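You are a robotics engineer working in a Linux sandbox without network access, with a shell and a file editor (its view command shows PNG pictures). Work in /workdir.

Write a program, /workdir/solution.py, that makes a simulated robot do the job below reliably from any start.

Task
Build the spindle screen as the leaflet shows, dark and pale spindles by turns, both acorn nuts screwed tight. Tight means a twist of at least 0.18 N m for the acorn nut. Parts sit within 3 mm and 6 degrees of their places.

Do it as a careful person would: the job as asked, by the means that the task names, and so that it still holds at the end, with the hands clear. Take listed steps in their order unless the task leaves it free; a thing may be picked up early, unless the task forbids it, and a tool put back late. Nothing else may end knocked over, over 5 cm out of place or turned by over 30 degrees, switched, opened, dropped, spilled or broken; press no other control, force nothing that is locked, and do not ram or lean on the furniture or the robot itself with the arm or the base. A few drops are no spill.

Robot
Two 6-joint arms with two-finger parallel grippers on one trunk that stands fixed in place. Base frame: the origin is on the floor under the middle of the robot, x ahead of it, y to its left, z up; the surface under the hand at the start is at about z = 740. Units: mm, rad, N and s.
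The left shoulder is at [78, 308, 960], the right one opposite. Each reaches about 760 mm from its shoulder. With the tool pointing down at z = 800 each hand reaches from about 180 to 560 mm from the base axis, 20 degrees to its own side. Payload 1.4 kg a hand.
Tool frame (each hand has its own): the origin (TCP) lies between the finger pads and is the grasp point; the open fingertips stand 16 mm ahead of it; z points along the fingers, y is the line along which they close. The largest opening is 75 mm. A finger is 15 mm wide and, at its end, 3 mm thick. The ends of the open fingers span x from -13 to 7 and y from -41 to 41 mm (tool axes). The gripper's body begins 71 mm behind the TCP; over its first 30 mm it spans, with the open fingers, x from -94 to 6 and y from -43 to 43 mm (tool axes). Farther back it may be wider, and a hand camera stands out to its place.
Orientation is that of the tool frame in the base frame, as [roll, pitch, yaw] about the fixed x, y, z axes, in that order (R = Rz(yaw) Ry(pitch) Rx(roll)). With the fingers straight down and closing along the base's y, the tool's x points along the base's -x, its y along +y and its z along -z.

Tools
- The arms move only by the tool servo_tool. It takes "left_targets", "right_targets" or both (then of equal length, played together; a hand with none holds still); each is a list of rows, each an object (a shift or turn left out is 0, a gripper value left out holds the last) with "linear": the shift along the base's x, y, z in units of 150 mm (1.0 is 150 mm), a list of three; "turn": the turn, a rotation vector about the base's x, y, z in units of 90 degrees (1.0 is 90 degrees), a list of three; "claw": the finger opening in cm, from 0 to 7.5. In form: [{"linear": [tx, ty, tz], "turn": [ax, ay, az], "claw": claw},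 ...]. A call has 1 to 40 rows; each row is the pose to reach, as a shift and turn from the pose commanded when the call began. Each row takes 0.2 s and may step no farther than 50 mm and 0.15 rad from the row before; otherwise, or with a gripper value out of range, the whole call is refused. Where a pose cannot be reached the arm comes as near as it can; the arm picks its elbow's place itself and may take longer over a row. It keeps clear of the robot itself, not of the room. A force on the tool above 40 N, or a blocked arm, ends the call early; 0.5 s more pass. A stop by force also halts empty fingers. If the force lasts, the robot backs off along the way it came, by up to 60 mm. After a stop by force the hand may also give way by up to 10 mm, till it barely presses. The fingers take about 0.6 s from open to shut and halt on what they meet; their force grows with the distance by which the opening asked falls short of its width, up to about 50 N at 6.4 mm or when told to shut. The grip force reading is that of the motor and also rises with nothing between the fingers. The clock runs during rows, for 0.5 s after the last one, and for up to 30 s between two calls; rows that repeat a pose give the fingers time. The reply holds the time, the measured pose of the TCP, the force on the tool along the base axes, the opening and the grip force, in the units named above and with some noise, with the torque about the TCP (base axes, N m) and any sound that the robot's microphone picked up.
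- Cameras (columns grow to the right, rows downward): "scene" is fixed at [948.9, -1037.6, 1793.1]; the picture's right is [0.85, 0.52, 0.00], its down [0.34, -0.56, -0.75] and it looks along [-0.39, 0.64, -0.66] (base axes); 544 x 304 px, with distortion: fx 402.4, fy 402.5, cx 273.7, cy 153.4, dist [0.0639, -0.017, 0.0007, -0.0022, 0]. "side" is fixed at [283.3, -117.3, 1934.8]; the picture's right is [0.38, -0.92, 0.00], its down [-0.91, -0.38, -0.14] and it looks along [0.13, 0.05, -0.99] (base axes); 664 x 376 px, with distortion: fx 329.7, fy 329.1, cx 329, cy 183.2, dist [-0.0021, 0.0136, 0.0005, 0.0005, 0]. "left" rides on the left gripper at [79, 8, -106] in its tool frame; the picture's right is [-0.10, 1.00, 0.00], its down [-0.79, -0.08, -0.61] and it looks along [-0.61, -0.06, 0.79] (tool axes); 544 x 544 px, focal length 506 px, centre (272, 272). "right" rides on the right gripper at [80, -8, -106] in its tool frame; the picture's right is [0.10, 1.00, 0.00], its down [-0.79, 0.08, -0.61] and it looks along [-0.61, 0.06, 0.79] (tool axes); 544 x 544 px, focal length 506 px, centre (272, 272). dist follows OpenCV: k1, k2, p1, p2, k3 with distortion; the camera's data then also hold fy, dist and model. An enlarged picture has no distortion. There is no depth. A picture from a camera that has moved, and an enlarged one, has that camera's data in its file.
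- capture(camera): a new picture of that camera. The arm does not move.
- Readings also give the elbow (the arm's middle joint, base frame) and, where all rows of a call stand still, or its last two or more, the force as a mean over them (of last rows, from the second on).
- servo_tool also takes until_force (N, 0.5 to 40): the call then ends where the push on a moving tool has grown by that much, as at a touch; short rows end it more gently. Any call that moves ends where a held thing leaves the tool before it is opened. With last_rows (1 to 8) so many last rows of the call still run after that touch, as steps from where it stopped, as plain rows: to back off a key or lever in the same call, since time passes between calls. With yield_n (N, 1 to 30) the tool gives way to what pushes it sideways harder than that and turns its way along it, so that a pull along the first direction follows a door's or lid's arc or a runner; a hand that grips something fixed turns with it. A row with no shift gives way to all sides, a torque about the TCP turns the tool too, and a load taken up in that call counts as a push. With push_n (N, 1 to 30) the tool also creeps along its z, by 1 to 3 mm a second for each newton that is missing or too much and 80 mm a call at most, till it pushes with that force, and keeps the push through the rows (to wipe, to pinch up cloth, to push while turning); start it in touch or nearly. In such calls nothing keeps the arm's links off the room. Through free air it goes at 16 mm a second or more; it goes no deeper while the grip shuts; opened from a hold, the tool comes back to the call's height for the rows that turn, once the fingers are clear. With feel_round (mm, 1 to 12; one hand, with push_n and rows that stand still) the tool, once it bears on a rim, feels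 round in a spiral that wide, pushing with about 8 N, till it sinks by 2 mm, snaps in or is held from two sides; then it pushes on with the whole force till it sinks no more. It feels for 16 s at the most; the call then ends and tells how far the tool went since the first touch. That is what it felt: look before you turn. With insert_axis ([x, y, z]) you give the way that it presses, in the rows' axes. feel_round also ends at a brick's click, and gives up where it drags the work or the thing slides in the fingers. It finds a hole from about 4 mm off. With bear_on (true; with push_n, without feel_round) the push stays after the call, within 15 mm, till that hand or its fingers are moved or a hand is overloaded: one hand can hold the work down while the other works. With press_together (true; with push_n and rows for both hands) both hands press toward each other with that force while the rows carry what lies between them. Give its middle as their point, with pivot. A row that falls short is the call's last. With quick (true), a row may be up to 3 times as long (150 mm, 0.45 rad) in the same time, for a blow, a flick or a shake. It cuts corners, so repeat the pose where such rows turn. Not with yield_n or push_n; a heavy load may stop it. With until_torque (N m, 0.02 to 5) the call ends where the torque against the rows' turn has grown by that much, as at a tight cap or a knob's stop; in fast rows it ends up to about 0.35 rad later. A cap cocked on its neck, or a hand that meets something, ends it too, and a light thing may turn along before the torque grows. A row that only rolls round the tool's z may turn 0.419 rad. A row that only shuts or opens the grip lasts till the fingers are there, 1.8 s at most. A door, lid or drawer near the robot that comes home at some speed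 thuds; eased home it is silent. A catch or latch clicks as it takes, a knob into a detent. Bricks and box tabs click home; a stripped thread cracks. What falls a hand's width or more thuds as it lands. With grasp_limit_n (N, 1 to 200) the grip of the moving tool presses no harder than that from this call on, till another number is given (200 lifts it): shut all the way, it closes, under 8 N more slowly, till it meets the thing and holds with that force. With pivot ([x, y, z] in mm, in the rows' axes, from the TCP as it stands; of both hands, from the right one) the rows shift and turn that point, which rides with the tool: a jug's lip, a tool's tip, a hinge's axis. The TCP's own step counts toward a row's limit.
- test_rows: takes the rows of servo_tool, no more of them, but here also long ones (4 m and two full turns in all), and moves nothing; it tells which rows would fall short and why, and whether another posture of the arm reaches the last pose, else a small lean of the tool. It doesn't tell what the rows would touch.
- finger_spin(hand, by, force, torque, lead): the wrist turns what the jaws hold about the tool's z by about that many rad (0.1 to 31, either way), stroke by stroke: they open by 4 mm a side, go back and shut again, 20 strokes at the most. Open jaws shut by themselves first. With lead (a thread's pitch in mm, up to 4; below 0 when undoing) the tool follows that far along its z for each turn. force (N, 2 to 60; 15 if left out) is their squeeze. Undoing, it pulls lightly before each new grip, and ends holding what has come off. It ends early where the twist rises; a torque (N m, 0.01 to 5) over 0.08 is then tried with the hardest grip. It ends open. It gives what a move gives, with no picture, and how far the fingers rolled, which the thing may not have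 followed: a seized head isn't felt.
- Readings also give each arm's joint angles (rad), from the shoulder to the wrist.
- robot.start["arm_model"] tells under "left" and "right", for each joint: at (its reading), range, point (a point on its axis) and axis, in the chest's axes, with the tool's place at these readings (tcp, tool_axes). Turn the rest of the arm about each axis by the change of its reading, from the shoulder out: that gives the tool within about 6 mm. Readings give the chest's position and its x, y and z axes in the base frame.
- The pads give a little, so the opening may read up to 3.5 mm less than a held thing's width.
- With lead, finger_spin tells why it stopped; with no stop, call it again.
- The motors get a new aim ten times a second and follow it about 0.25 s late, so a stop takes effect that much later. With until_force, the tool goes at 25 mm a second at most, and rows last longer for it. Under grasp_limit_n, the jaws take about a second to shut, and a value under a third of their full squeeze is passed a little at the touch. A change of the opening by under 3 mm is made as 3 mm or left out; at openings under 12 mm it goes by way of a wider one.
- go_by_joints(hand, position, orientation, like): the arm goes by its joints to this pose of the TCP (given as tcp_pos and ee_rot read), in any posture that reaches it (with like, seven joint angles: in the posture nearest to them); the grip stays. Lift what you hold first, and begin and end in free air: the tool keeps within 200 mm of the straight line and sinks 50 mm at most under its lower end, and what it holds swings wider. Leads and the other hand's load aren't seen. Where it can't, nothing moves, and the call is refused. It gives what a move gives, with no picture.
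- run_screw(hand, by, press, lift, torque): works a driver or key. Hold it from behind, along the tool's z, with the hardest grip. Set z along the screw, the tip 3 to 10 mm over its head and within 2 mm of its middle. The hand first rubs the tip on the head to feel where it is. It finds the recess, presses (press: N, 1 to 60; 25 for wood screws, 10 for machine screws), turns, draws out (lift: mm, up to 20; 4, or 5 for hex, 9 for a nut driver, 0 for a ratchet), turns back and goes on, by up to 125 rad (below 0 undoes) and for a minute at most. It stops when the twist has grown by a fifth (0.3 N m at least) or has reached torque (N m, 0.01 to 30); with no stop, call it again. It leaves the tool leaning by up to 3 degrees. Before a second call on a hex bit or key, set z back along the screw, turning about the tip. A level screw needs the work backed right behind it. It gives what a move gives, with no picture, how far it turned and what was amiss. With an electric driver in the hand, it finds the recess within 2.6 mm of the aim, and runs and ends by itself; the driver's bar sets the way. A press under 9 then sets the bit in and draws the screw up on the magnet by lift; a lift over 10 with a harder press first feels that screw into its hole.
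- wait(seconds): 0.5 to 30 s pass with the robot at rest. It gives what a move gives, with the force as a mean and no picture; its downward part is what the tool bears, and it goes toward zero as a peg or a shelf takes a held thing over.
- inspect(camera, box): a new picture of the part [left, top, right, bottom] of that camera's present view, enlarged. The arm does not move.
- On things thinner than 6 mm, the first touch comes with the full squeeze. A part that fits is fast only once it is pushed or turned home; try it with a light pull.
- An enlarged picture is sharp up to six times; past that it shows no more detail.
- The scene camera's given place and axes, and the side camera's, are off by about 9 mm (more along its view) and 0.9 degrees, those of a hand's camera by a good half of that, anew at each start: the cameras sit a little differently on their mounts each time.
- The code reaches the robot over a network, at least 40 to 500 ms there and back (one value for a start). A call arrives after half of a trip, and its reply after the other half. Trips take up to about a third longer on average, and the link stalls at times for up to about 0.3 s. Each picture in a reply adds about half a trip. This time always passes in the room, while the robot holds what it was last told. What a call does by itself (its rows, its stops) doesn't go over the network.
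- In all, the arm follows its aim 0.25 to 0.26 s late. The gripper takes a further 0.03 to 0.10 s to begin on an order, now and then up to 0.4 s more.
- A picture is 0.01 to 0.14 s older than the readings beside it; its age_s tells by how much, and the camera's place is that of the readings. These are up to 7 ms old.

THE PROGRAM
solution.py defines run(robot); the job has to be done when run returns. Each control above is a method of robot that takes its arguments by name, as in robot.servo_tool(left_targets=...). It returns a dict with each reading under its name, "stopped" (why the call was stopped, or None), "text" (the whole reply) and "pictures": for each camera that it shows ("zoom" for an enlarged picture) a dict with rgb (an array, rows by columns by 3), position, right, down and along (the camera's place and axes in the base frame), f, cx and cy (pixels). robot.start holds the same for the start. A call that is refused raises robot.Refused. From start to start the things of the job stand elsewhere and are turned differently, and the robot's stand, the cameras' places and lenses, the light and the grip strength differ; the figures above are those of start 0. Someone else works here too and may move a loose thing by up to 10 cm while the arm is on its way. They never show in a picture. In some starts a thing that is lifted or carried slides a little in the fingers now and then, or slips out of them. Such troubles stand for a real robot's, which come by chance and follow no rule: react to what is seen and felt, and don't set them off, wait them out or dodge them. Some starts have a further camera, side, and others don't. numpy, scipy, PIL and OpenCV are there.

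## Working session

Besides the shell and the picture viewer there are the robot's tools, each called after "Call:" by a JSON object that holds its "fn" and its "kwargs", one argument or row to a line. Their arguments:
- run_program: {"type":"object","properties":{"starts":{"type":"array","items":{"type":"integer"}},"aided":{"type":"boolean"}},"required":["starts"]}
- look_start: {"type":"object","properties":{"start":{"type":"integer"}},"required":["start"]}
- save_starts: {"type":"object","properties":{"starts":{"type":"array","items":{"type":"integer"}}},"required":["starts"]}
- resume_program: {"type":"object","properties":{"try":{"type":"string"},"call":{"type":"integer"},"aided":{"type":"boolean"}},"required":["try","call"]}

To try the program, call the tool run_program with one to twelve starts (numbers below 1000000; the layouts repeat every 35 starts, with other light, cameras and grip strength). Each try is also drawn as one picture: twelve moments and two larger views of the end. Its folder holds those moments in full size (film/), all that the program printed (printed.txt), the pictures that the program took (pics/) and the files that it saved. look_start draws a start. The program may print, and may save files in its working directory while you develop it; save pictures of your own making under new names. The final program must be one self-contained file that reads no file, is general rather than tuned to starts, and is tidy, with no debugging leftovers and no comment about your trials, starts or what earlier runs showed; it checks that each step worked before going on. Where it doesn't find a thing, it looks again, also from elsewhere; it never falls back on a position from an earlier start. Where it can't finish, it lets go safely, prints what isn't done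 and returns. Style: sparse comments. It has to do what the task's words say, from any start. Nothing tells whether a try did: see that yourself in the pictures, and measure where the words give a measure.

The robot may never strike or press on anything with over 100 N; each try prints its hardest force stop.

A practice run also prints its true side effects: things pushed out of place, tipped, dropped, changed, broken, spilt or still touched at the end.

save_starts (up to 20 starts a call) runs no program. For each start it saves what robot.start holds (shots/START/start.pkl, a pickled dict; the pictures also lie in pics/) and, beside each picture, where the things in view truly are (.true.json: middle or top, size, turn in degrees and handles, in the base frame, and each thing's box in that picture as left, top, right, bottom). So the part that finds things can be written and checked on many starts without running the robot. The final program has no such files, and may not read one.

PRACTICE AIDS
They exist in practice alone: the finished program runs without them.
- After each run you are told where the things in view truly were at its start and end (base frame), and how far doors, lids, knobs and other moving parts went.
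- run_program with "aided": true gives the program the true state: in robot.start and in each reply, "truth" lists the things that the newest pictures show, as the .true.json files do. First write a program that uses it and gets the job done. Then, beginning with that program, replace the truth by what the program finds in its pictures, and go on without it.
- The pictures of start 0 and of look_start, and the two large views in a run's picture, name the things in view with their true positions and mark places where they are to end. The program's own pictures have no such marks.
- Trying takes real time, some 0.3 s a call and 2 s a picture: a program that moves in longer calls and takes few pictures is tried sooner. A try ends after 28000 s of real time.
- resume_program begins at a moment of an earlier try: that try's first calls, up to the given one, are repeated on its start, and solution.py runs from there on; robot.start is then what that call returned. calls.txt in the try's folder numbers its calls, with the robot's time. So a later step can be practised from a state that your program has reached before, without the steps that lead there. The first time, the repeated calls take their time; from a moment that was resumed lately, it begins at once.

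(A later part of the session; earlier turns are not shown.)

View /tmp/m.png

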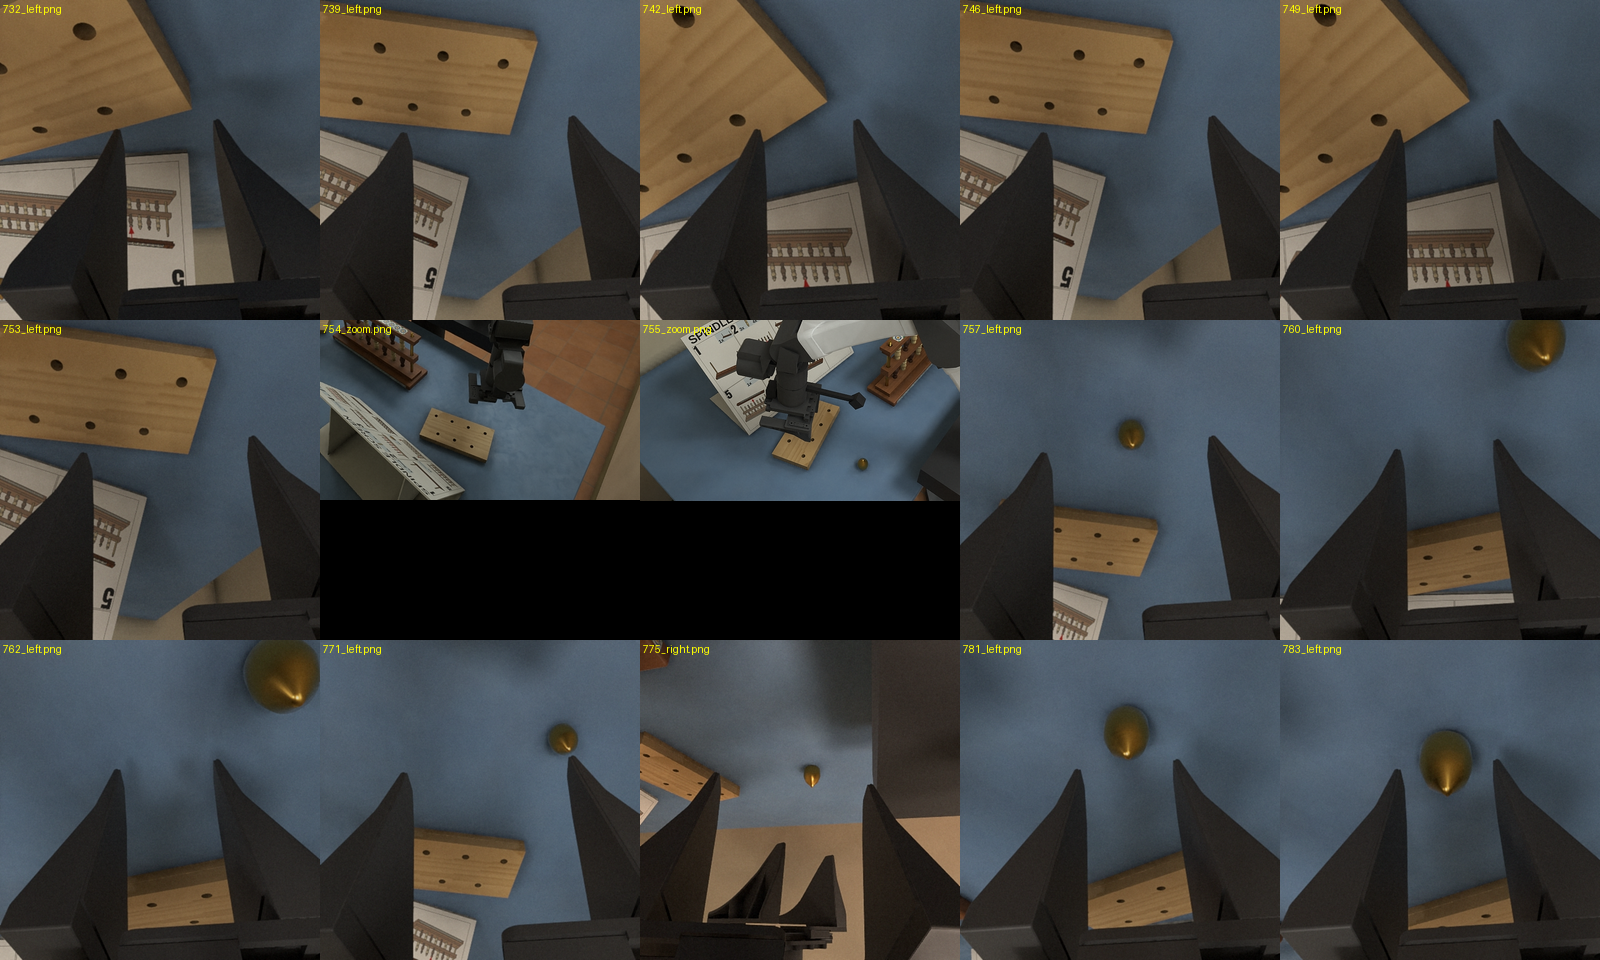

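```bash
cd /workdir; sed -n 305,896p dev/src/6_job.py | head -c 29000
```

```text
class Arranging(Handling):
    """Brings the plinth to where both hands can work on it, and the loose parts out of its way."""

    @staticmethod
    def footprint(body, poses):
        return Grid.cover(apply(T, body.points) for T in poses)

    def free_table(self, bodies, keep_out=False):
        """For each cell, how far it is from these bodies and from the table's edge."""
        taken = Grid.cover(apply(body.world(), body.points) for body in bodies if body.present())
        return np.minimum(Grid.distance(taken | keep_out), Grid.distance(~self.table_top()) + 8)

    @staticmethod
    def gap_at(free, body, poses):
        x, y = body.points[:, :2].max(0)
        rim = [(a, b, 0) for a in np.linspace(-x, x, int(x / 8) + 2) for b in np.linspace(-y, y, int(y / 12) + 2)]
        return Grid.read(free, apply(np.array(poses), rim)).min(1)

    def stow(self, body, keep_out=False, toward=None):
        """Puts a rail or a nut down, upright, where it is out of the way and easy to take up."""
        for _ in range(4):
            ways = [pose()]
            if body in self.nuts and (body.fallen() or body.parent in self.arms):
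                # Let go at a slant, a fallen nut rights itself. It may have to be swung round on its side first.
                ways += [pose(4.4 * UP, rot((0, 25 * DEG, 0))), self.ON_ITS_SIDE]
            if not any(self.try_stow(body, way_up, keep_out, toward) for way_up in ways):
                break
            if not body.fallen():
                return
        raise Trouble(f"there is no place for the {body.name}")

    def try_stow(self, body, way_up, keep_out, toward):
        free = self.free_table([other for other in self.loose if other is not body and other.parent is None], keep_out)
        here, holder = body.world(), next((arm for arm in self.arms if arm.held is body), None)
        yaws = np.array([-135, -90, -45, 45, 90, 135] if tilt_of(way_up) else [0]) * DEG
        if is_rail(body):
            yaws = yaw_of(here) + wrap(np.arange(60, 121, 6) * DEG - yaw_of(here), np.pi)
        sites = np.array([flat(x, y, yaw) for x in range(240, 490, 8) for y in range(-460, 461, 20) for yaw in yaws])
        gap, (x, y) = self.gap_at(free, body, sites), sites[:, :2, 3].T
        wish = here[:2, 3] if toward is None else (here[:2, 3] + toward[:2, 3]) / 2
        cost = (np.hypot(x - wish[0], y - wish[1]) / 150 + np.maximum(270 - x, 0) / 30
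                + np.maximum(36 - gap, 0) / 6 + 2 * (gap < 24) + 99 * (gap < 18))
        if is_rail(body):
            cost += np.abs(y) / 200 + 3 * np.abs(sites[:, 0, 0])
        sites, cost = sites @ way_up, cost + self.random.uniform(0, 0.1, len(cost))
        for _ in range(20):
            k = cost.argmin()
            if cost[k] > 90:
                break
            cost += 3 * (np.hypot(x - x[k], y - y[k]) < 60)
            if not holder and (choice := self.plan([body], sites[k])):
                self.take(*choice)
                holder = choice[0]
            if holder and (stance := self.target(holder, sites[k])) is not None:
                note("STOW", body, sites[k][:2, 3], np.degrees(yaw_of(sites[k])), gap[k])
                self.set_down(holder, sites[k], stance)
                return True
        return False

    def clear_away(self, keep_out, spared=None):
        free = Grid.distance(keep_out)
        for body in sorted([self.pierced, self.inlaid, *self.nuts], key=lambda body: (is_rail(body), body.at()[0])):
            if body.parent is None and body is not spared and self.gap_at(free, body, [body.world()])[0] < 14:
                self.stow(body, keep_out)

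    @staticmethod
    def hook(rail, out, tilt, turn, lean):
        """A tool pose with the tips of the shut fingers 7 mm deep behind a rail, just clear of it."""
        R = rot(np.cross(UP, out) * tilt) @ tool_pose((0, 0, 0), yaw_of(rail.world()) + turn, lean)[:3, :3]
        tips = np.vstack([finger.points for finger in SHUT_FINGERS[::2]]) @ R.T
        surface = np.vstack([np.linspace(a, b, 40) for a, b in itertools.combinations(tips, 2)])
        lowest = tips[:, 2].min()
        front = (surface[surface[:, 2] < lowest + 7] @ out).max()
        middle = tips[tips[:, 2] < lowest + 7].mean(0) @ rail.world()[:3, 0] * rail.world()[:3, 0]
        return pose(rail.at(0, 0, RAIL_HEIGHT - 7 - lowest) - middle - (rail.points[:, 1].max() + front + 3) * out, R)

    def draw_out(self, rail):
        """Hooks shut fingers behind a rail that lies too close to the robot's platform, and pulls it forward."""
        out = rail.world()[:3, 1] * np.sign(rail.world()[0, 1])
        pull = (240 - rail.at()[0]) * out
        self.clear_away(self.footprint(rail, line(rail.world(), pose(pull + 12 * out) @ rail.world())), rail)
        ways = np.array(list(itertools.product(range(10, 61, 5), range(0, 360, 15), (-15, 0, 15, 30)))) * DEG
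        poses = np.array([self.hook(rail, out, *angles) for angles in ways])
        costs = 4 * ways[:, 0] + 1.5 * np.abs(np.sin(ways[:, 1])) + 2 * np.abs(ways[:, 2])
        merits = []
        for arm in self.arms:
            gap, reach = self.room(arm, poses, self.obstacles(arm, [rail], alone=True), 0, floor=-3)
            reach = np.minimum(reach, arm.reach(pose(pull) @ poses)[0])
            variety = self.random.uniform(0, self.failures, len(costs))
            merits.append(np.minimum(2 * np.minimum(gap, 6), reach / 3 - 2) - costs + variety)
        side, k = np.unravel_index(np.argmax(merits), np.shape(merits))
        arm = self.arms[side]
        note("DRAW", arm.name, np.degrees(ways[k]), np.max(merits))
        self.make_way(arm, poses[k])
        self.close_in(arm, rail, poses[k], 0, [])
        self.follow({arm: line(arm.world(), pose(pull + 3 * out - 2 * UP) @ arm.world(), 5)}, free=False)
        note("   drawn", arm.force)
        rail.put(None, pose(pull) @ rail.world(), spread(5, 0.05, 0.03, 3))
        upright = pose(arm.world()[:3, 3] + 50 * UP + 25 * out, rot(np.cross(out, UP) * ways[k, 0]) @ poses[k][:3, :3])
        self.follow({arm: [pose(-6 * out) @ arm.world(), pose(15 * UP - 6 * out) @ arm.world(), upright]}, step=10)
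        if not self.confirm(rail):
            raise Trouble("the rail is not where it was drawn to", rail)
        note("   now", rail.at(), np.degrees(yaw_of(rail.T)))

    def strain(self, sites):
        """By how many mm these places of the plinth are too far for comfort."""
        sites, limits = np.array(sites), []
        for arm in self.arms:
            rods, holes = (norm(apply(sites, [(-x, 0, 0), (x, 0, 0)])[..., :2] - arm.foot[:2, 3], axis=2)
                           for x in (ROD_X, HOLES[-1]))
            limits += [rods.min(1) - 440, holes.max(1) - 625]
        return np.max(limits + [sites[:, 0, 3] - 462, 200 * np.abs(sites[:, 0, 0]) - 70], 0)

    def rod_stance(self, arm, x, path):
        """A grip on a rod that serves all along the plinth's path."""
        grips = pose((x, 0, 0)) @ ROD_GRIPS.poses
        worth = self.worth(arm, path[0] @ grips, 32)
        for T in (path[len(path) // 2], path[-1]):
            k = worth > 0
            worth[k] = np.minimum(worth[k], self.worth(arm, T @ grips[k], 32, self.family(self.plinth)))
            if worth.max() <= 0:
                return None
        return grips.reshape(-1, 4, 4)[np.where(worth > 0, worth - ROD_GRIPS.costs, -99).argmax()]

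    @staticmethod
    def arms_apart(path, holds):
        for T in path if len(holds) == 2 else ():
            a, b = (arm.link_balls(T @ grip) for arm, grip in holds.items())
            if (norm(a[:, None, :3] - b[:, :3], axis=2) - a[:, 3:] - b[:, 3]).min() < 75:
                return False
        return True

    def best_path(self, paths, costs, rods):
        """The cheapest of the plinth's paths that keeps off the racks and that the hands can follow."""
        fixed = self.free_table(self.racks.values())
        movable = [self.free_table([body]) for body in [self.pierced, self.inlaid, *self.nuts] if body.parent is None]
        least = min(10, self.gap_at(fixed, self.plinth, paths[0][:1])[0] - 3)
        for k, path in enumerate(paths):
            gap = self.gap_at(fixed, self.plinth, path)
            costs[k] += (max(40 - gap[-1], 0) * 2 + 999 * (gap.min() < least)
                         + sum(12 * (self.gap_at(free, self.plinth, path[-1:])[0] < 28) for free in movable))
        for _ in range(10):
            k = np.argmin(costs)
            if costs[k] < 900:
                holds = {arm: self.rod_stance(arm, x, paths[k]) for arm, x in rods(k).items()}
                if all(grip is not None for grip in holds.values()) and self.arms_apart(paths[k], holds):
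                    return paths[k], holds
                costs += 40 * np.array([way(path[-1], paths[k][-1]) < 50 for path in paths])
        return None

    def plan_carry(self):
        here = self.plinth.world()
        yaws = yaw_of(here) + wrap(np.arange(75, 106, 5) * DEG - yaw_of(here), np.pi)
        sites = np.array([flat(x, y, yaw) for x in range(360, 461, 10) for y in range(-120, 121, 15) for yaw in yaws])
        sites = sites[self.strain(sites) < -3]
        costs = np.maximum(self.strain(sites), -25) + 40 * np.abs(sites[:, 0, 0]) + [way(here, T) / 8 for T in sites]
        return self.best_path([[here] + between(here, T, 8) for T in sites], costs,
                              lambda k: {arm: ROD_X * arm.side * np.sign(sites[k][1, 0]) for arm in self.arms})

    def plan_drag(self):
        """With one rod out of reach, the plinth is pulled by the other, and trails."""
        here = self.plinth.world()
        x = -ROD_X * np.sign(here[0, 0])
        paths, costs, arms = [], [], []
        for arm, end in itertools.product(self.arms, itertools.product(range(290, 470, 20), range(0, 280, 20))):
            path, tail = [here], apply(here, (-1.1 * x, 0, 0))
            for rod in np.linspace(apply(here, (x, 0, 0)), (end[0], end[1] * arm.side, TABLE), 13)[1:]:
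                ahead = unit(rod - tail)
                tail = rod - 2.1 * ROD_X * ahead
                path.append(flat(*(rod - ROD_X * ahead)[:2], np.arctan2(ahead[1] * x, ahead[0] * x)))
            far = norm(apply(path[-1], (-x, 0, 0))[:2] - self.other(arm).foot[:2, 3])
            paths, costs, arms = paths + [path], costs + [max(far - 560, 0) + way(here, path[-1]) / 10], arms + [arm]
        return self.best_path(paths, np.array(costs), lambda k: {arms[k]: x})

    def bring_plinth(self, slack=8):
        for _ in range(6):
            if self.strain([self.plinth.world()])[0] < slack:
                return
            path, holds = self.plan_carry() or self.plan_drag() or (None, None)
            if path is None:
                break
            note("MOVE", path[0][:2, 3], np.degrees(yaw_of(path[0])), path[-1][:2, 3], np.degrees(yaw_of(path[-1])), len(holds))
            self.clear_away(self.footprint(self.plinth, path) | Grid.grown(self.footprint(self.plinth, path[-1:]), 10))
            if way(self.plinth.world(), path[0]) < 15:
                self.carry(path, holds)
        raise Trouble("the plinth can't be brought within reach")

    def carry(self, path, holds):
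        """Lifts the plinth a little by one rod or both, and takes it along the path."""
        for arm in self.arms:
            if arm not in holds:
                self.park(arm)
        for arm, grip in holds.items():
            self.make_way(arm, self.plinth.world() @ grip)
        for arm, grip in holds.items():
            self.close_in(arm, self.plinth, self.plinth.world() @ grip, 32, [])
        self.claw(holds, 0, grasp_limit_n=200)
        note("rods", [arm.opening for arm in holds], [arm.force for arm in holds])
        grips = {arm: inv(self.plinth.world()) @ arm.world() for arm in holds}
        done = all(abs(arm.opening - 9) < 4 for arm in holds)
        stages = [line(self.plinth.world(), raised(self.plinth.world(), 14), 5), [raised(T, 14) for T in path[1:]],
                  line(raised(path[-1], 14), raised(path[-1], -1), 3)]
        for stage in stages:
            paths = {arm: [T @ grip for T in stage] for arm, grip in grips.items()}
            done = done and self.follow(paths, step=10, free=False)
            note("   carry", done, [fmt6(difference(stage[-1] @ grip, arm.world())) for arm, grip in grips.items()], [arm.force for arm in holds], [arm.opening for arm in holds])
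        rods = [apply(arm.world() @ inv(grip), (0, 0, 0)) for arm, grip in grips.items()]
        first = next(iter(grips))
        yaw = yaw_of(first.world() @ inv(grips[first]))
        sd = spread(4, 0.05, 0.03, 1.5) * (1 if len(holds) == 2 else 4)
        self.plinth.put(None, flat(*np.mean(rods, 0)[:2], yaw), sd)
        self.claw(holds, 32)
        self.follow({arm: [self.door(arm, arm.world(), [], 32)] for arm in holds}, step=10)
        if not self.confirm(self.plinth):
            raise Trouble("the plinth is not where it was put", self.plinth)
        note("   now", self.plinth.at(), np.degrees(yaw_of(self.plinth.T)))

    def confirm(self, body):
        """Whether a part is where it is thought to be, or near there, seen from up to three sides."""
        turns = (0, 0, -50, 50) if any(arm.held for arm in self.arms) else (0, 0, -50)
        for arm, turn in zip(2 * self.nearest_first(body.at()), turns):
            if self.look_at(arm, body.at(0, 0, 20), 300, turn * arm.side, 55).get(body):
                return True
        return False

    def nearest_first(self, point):
        return sorted(self.arms, key=lambda arm: -arm.side * point[1])


# ---------------------------------------------------------------- the job

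class Builder(Arranging):
    def survey(self):
        if not all(self.is_parked(arm) for arm in self.arms):
            lifted = {arm: tool_pose((*arm.world()[:2, 3], 1015), 0, 0.35) for arm in self.arms}
            self.follow({arm: [lifted[arm], self.rest_pose(arm)] for arm in self.arms}, step=30)
        for name in sorted(self.cameras, reverse=True):
            self.explore(self.zoom(name, corners((130, -600, TABLE), (780, 600, TABLE))))
        for arm in self.arms:
            racks = [rack.at() for rack in self.racks.values() if rack.known and rack.at()[1] * arm.side > 0]
            self.look_at(arm, racks[0] if racks else np.array([480, 350 * arm.side, TABLE]), 300)
            self.look_at(arm, self.plinth.at(0, 0, 40) if self.plinth.known else np.array([520, 0, TABLE]), 330)
            self.look_at(arm, np.array([260, 0, TABLE]), 300, -50 * arm.side, 60)
            if self.plinth.known:
                self.look_at(arm, self.plinth.at(0, 0, 40), 220, -50 * arm.side, 35)
            for nut in self.nuts:
                if nut.known and self.nearest_first(nut.at())[0] is arm and not self.confirm(nut):
                    self.forget(nut)
            self.park(arm)
        self.find_missing()

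    def find_missing(self):
        """Searches for the parts whose place is unknown: around where they were, then all over the table."""
        spots = [(x, y) for x in (290, 520, 200) for y in (0, 280, -280, 500, -500)]
        for body in [body for body in self.bodies if not body.known]:
            note("MISSING", body, body.at())
            near = [body.at()[:2]] * 2 if body.at()[2] else []
            for k, spot in enumerate(near + spots + spots):
                point = np.r_[spot, TABLE]
                if not body.known and k == 0:
                    for name in self.cameras:
                        self.explore(self.zoom(name, point + corners((-300, -300, 0), (300, 300, 100))))
                if not body.known:
                    arm = self.nearest_first(point)[0]
                    arm = self.other(arm) if arm.held else arm
                    self.look_at(arm, point, 330, self.random.uniform(-50, 50), 65)
                if body.known and self.confirm(body):
                    break
                self.forget(body)
            else:
                raise Trouble(f"the {body.name} can't be found")
            note("FOUND", body, body.at())

    def fetch(self, bodies, site, rises):
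        """Gets one of these parts into a hand that can bring it to the site. Gives the arm and its pose there."""
        loose = "spindle" not in bodies[0].name
        for body in bodies:
            if body.fallen() and not any(arm.held for arm in self.arms):
                self.stow(body)
        for attempt in range(4):
            # Where the only grip is a cramped one, the part is first moved to a freer place.
            enough = 2.0 if loose and attempt == 0 and self.failures < 3 else 0.0
            arm = next((arm for arm in self.arms if arm.held), None)
            if arm is None and (choice := self.plan(bodies, site, rises, enough)):
                self.take(*choice)
                arm = choice[0]
            if arm and arm.held in bodies and (stance := self.target(arm, site, rises)) is not None:
                return arm, stance
            if arm:
                self.put_back(arm)
            elif is_rail(bodies[0]) and bodies[0].at()[0] < 232:
                self.draw_out(bodies[0])
            elif loose:
                self.stow(bodies[0], toward=site)
        raise Trouble(f"no hand can bring the {bodies[0].name} to its place")

    def put_back(self, arm):
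        body = arm.held
        if "spindle" not in body.name:
            return self.stow(body)
        for rack, (x, y) in itertools.product(self.racks.values(), SLOTS):
            seat = pose((x, y, PIN))
            if rack.known and all(way(pose(other.T[:3, 3]), seat) > 9 for other in self.riders(rack)):
                if (stance := self.target(arm, rack.world() @ seat, (0, 30))) is not None:
                    return self.stand(arm, rack, seat, stance)
        raise Trouble(f"there is no place for the {body.name}")

    def stand(self, arm, holder, seat, stance):
        spindle = arm.held
        self.insert(arm, holder, seat, stance, PIN)
        self.jostle(holder)
        self.let_go(arm, holder, seat, self.SEATED)
        there = self.look(arm)
        note("stands", there.get(spindle), spindle.T[:3, 3] - seat[:3, 3], np.degrees(tilt_of(spindle.T)))
        if not there.get(spindle) or not self.sits(spindle, seat):
            raise Trouble(f"the {spindle.name} does not stand in its hole", spindle)

    @staticmethod
    def sits(body, seat):
        off = apply(body.T, ends(body)) - apply(seat, ends(body))
        return np.abs(off[:, 2]).max() < 2.5 and tilt_of(body.T) < 5 * DEG

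    def fill(self, holder, seat, shade):
        there = [spindle for spindle in self.riders(holder) if norm(spindle.T[:2, 3] - seat[:2, 3]) < 9]
        if there and self.sits(there[0], seat):
            return
        spare = [spindle for spindle in self.spindles if shade in spindle.name and spindle.root() is not self.plinth]
        arm, stance = self.fetch(there or spare, holder.world() @ seat, (0, 30))
        self.stand(arm, holder, seat, stance)

    def check_row(self, holder, places):
        """Sees that all spindles of a row still stand, and fills any gap."""
        for seat, shade in places:
            self.fill(holder, seat, shade)
        unseen = [body for body in self.riders(holder) if body in self.spindles]
        for arm in 2 * (self.arms[::-1] if self.is_parked(self.arms[0]) else self.arms):
            middle = np.mean([spindle.at(0, 0, 40) for spindle in unseen], 0)
            there = self.look_at(arm, middle, 330, self.random.uniform(-20, 20), 35)
            unseen = [spindle for spindle in unseen if not there.get(spindle)]
            note("ROW", len(unseen))
            if not unseen:
                return
        raise Trouble(f"a {unseen[0].name} is missing from its row", unseen[0])

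    def fit_rail(self, rail, level):
        seat, mouth = pose(level * UP), ROD_TOP - level
        if rail.parent is self.plinth and self.sits(rail, seat):
            return
        arm, stance = self.fetch([rail], self.plinth.world() @ seat, (0, mouth / 2, mouth + 20))
        height = max(self.insert(arm, self.plinth, seat, stance, mouth), 0)
        self.jostle(self.plinth)
        sd = np.array([0.5, 0.5, 3 + height / 2, 0.5 * DEG, (1 + height / 12) * DEG, 0.15 * DEG])
        self.let_go(arm, self.plinth, raised(seat, height / 2), sd)
        helper = self.other(arm)
        seen = [self.look_at(helper, rail.at() + (0, aside * helper.side, 0), distance, 0, 25).get(rail)
                for aside, distance in ((0, 330), (130, 220))]
        note("lies", height, seen, difference(seat, rail.T))
        if not any(seen) or not self.sits(rail, seat):
            raise Trouble(f"the {rail.name} is not down on the spindles", rail)

    def nut_on(self, x):
        return next((nut for nut in self.nuts if nut.parent is self.plinth and abs(nut.T[0, 3] - x) < 9), None)

    def fit_nut(self, x):
        """Sets a nut on its rod and runs it down. Tightened alone, it would lever the rail's other end up."""
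        seat = pose((x, 0, THREAD_START))
        if self.nut_on(x) is None:
            spare = [nut for nut in self.nuts if nut.parent is not self.plinth]
            side = self.plinth.at(x, 0, 0) - self.plinth.at()
            spare.sort(key=lambda nut: (not isinstance(nut.parent, Arm), -nut.at() @ side))
            arm, stance = self.fetch(spare[:1 + self.failures], self.plinth.world() @ seat, (0, 25))
            self.insert(arm, self.plinth, raised(seat, -2), stance, ROD_TOP - THREAD_START + 2)
            self.let_go(arm, self.plinth, seat, spread(0.3, 0.5, 1, 0))
        nut = self.nut_on(x)
        for _ in range(3):
            if self.measure_nut(nut) < NUT_HOME + 2.0:
                return
            self.screw(nut, NUT_HOME + 1.0)
        raise Trouble("the nut does not go down the thread", nut)

    def measure_nut(self, nut):
        nut.loosen(spread(0.1, 1.5, 0.3, 0))
        arm = self.nearest_first(nut.at())[0]
        looks = [self.look_at(arm, nut.at(), 200, turn, 20) for turn in (-20, 20) if nut.T[2, 3] < THREAD_START - 2]
        note("nut", [there.get(nut) for there in looks], nut.T[:3, 3].round(2).tolist(), difference(pose(UPPER_LEVEL * UP), self.inlaid.T))
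        if looks and not any(there.get(nut) for there in looks):
            raise Trouble("the nut is not on its rod", nut)
        return nut.T[2, 3]

    def tighten(self):
        """Makes one nut snug, then tightens both by turns till neither goes on any more."""
        for k, x in enumerate(itertools.islice(itertools.cycle((ROD_X, -ROD_X)), 7)):
            if self.nut_on(x) is None:
                self.fit_nut(x)
            turned = self.screw(self.nut_on(x), snug=k == 0)
            note("TIGHT", x, np.degrees(turned))
            if k >= 2 and turned < 45 * DEG:
                return
        raise Trouble("the nuts do not stay tight")

    @staticmethod
    def nut_grip(nut, heading, lean, lower=0.0):
        return tool_pose(nut.at() + (15.5 + 3 * lean - lower) * UP, heading, lean) @ pose(-PAD_MIDDLE)

    def plan_strokes(self, arm, nut):
        """The lean of the hand and the headings, clockwise, through which it can turn the nut."""
        headings, options = arm.bearing(nut.at()) + np.arange(115, -116, -5) * DEG, []
        for lean in np.arange(10, 41, 10) * DEG:
            poses = np.array([self.nut_grip(nut, h, lean, nut.T[2, 3] - NUT_HOME) for h in headings])
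            fine = self.worth(arm, poses, NUT_OPENING, [nut], (0, 12)) > 1.5
            runs = [(min(len(list(itertools.takewhile(bool, fine[k:]))), 34), -abs(k - 6), k) for k in range(len(fine))]
            count, _, k = max(runs)
            options.append((count - 10 * lean, lean, headings[k:k + count]))
        _, lean, arc = max(options, key=lambda option: option[0])
        if len(arc) < 8:
            raise Trouble("there is no room to turn the nut")
        return lean, arc

    def screw(self, nut, height=None, snug=False):
        """Turns a nut, stroke by stroke, down to a height or else till it is snug or tight. Gives the angle turned."""
        arm = self.nearest_first(nut.at())[0]
        lean, arc = self.plan_strokes(arm, nut)
        note("SCREW", np.degrees(lean), len(arc))
        grip, middle = partial(self.nut_grip, nut, lean=lean), arc[len(arc) // 2]

        def heading():
            return middle + wrap(yaw_of(arm.world()) + np.pi - middle)

        def swing(to):
            headings = np.linspace(heading(), to, int(abs(to - heading()) / 0.25) + 2)[1:]
            if not self.follow({arm: [grip(h) for h in headings]}, NUT_OPENING, 60, quick=True):
                raise Trouble("the hand was stopped at the nut", nut)

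        self.make_way(arm, grip(middle))
        self.close_in(arm, nut, grip(middle), NUT_OPENING, [nut])
        # A moderate grip slips before the thread can be harmed; where it slips too soon, the full one is used.
        turned, tight, firm = 0.0, False, self.failures > 0
        for count in range(1, 30 if height else 12):
            left = (nut.T[2, 3] - height) / PITCH * 2 * np.pi if height else np.inf
            if tight or left < 0.4:
                break
            swing(arc[0])
            self.settle(arm, grip(arc[0]), 2.0, 2)
            span = min(arc[0] - arc[-1], left)
            angles = np.linspace(0, span, int(span / 0.125) + 2)[1:]
            lead = PITCH / (2 * np.pi) * (4 if nut.T[2, 3] > THREAD_START - 0.7 else 1)
            done = self.follow({arm: [grip(arc[0] - a, lower=lead * a) for a in angles]}, 0, 29, False,
                               grasp_limit_n=200 if firm else 40, until_torque=0.2 if snug else 0.33)
            note("   stroke", done, turned / 6.28, arm.opening, arm.twist, arm.force, np.degrees(arc[0] - heading()))
            if abs(arm.opening - 26) > 4:
                self.claw([arm], NUT_OPENING)
                raise Trouble("the nut is not between the fingers", nut)
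            angle = max(arc[0] - heading(), 0)
            turned += angle
            nut.T = raised(nut.T, -PITCH * angle / (2 * np.pi))
            nut.loosen(spread(0, 0.2, 0, 0))
            if done and nut.T[2, 3] > NUT_HOME + 1.5:
                arm.free_twists.append(arm.twist)
            if not done or self.net_twist(arm) > 0.28:
                tight, firm = snug or self.resists(arm), True
            firm = firm or count > 4 and not height
            if count % 3 == 0:
                swing(middle)
                self.jostle(nut)
                self.look(arm)
                note("   look", nut.T[:3, 3].round(2).tolist())
        swing(middle)
        self.jostle(nut)
        self.follow({arm: [self.door(arm, arm.world(), [nut], NUT_OPENING)]}, step=10)
        if not tight and not height:
            raise Trouble("the nut does not get tight", nut)
        return turned

    @staticmethod
    def net_twist(arm):
        """The twist on the nut, less the wrist's friction as it showed while the nut ran free."""
        return arm.twist - np.percentile(arm.free_twists, 80)

    def resists(self, arm):
        """Winds the wrist up against a held nut. Gives whether it bore well over the twist that counts as tight."""
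        most, opening = 0.0, arm.opening
        for angle in [4.5] + [2.5] * 12:
            self.send({arm: [shifted(arm.command, np.r_[0, 0, 0, -angle * DEG * UP])] * 3})
            most = max(most, self.net_twist(arm))
            note("   proof", arm.twist, self.net_twist(arm), arm.force, arm.opening)
            if most > TIGHT + 0.14 or self.net_twist(arm) < most - 0.08 or abs(arm.opening - opening) > 1.5:
                break
        return most > TIGHT + 0.09

    def steps(self):
        yield "finding the parts", self.survey
        yield "bringing the plinth within reach", self.bring_plinth
        storeys = [("lower", self.plinth, PLINTH_TOP, ("dark", "pale"), self.pierced, LOWER_LEVEL),
                   ("upper", self.pierced, RAIL_HEIGHT, ("pale", "dark"), self.inlaid, UPPER_LEVEL)]
        for row, holder, top, shades, rail, level in storeys:
            places = [(pose((x, 0, top - PIN)), shades[k % 2]) for k, x in enumerate(HOLES)]
            for k in (0, 6, 2, 4, 1, 3, 5):
                yield f"spindle {k + 1} of the {row} row", partial(self.fill, holder, *places[k])
            yield f"checking the {row} row", partial(self.check_row, holder, places)
            yield f"the {rail.name}", partial(self.fit_rail, rail, level)
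        yield "the first nut", partial(self.fit_nut, -ROD_X)
        yield "the second nut", partial(self.fit_nut, ROD_X)
        yield "tightening the nuts", self.tighten
        yield "checking the screen", self.check_screen
        yield "clearing the hands", self.stand_clear

    def check_screen(self):
        for body in self.nuts + [self.inlaid]:
            body.loosen(spread(0.1, 1, 0.3, 0))
        seen = set()
        for arm, (aside, distance) in itertools.product(self.arms, ((0, 330), (150, 220))):
            point = self.plinth.at(0, 0, 130 + aside / 3) + (0, aside * arm.side, 0)
            there = self.l
```

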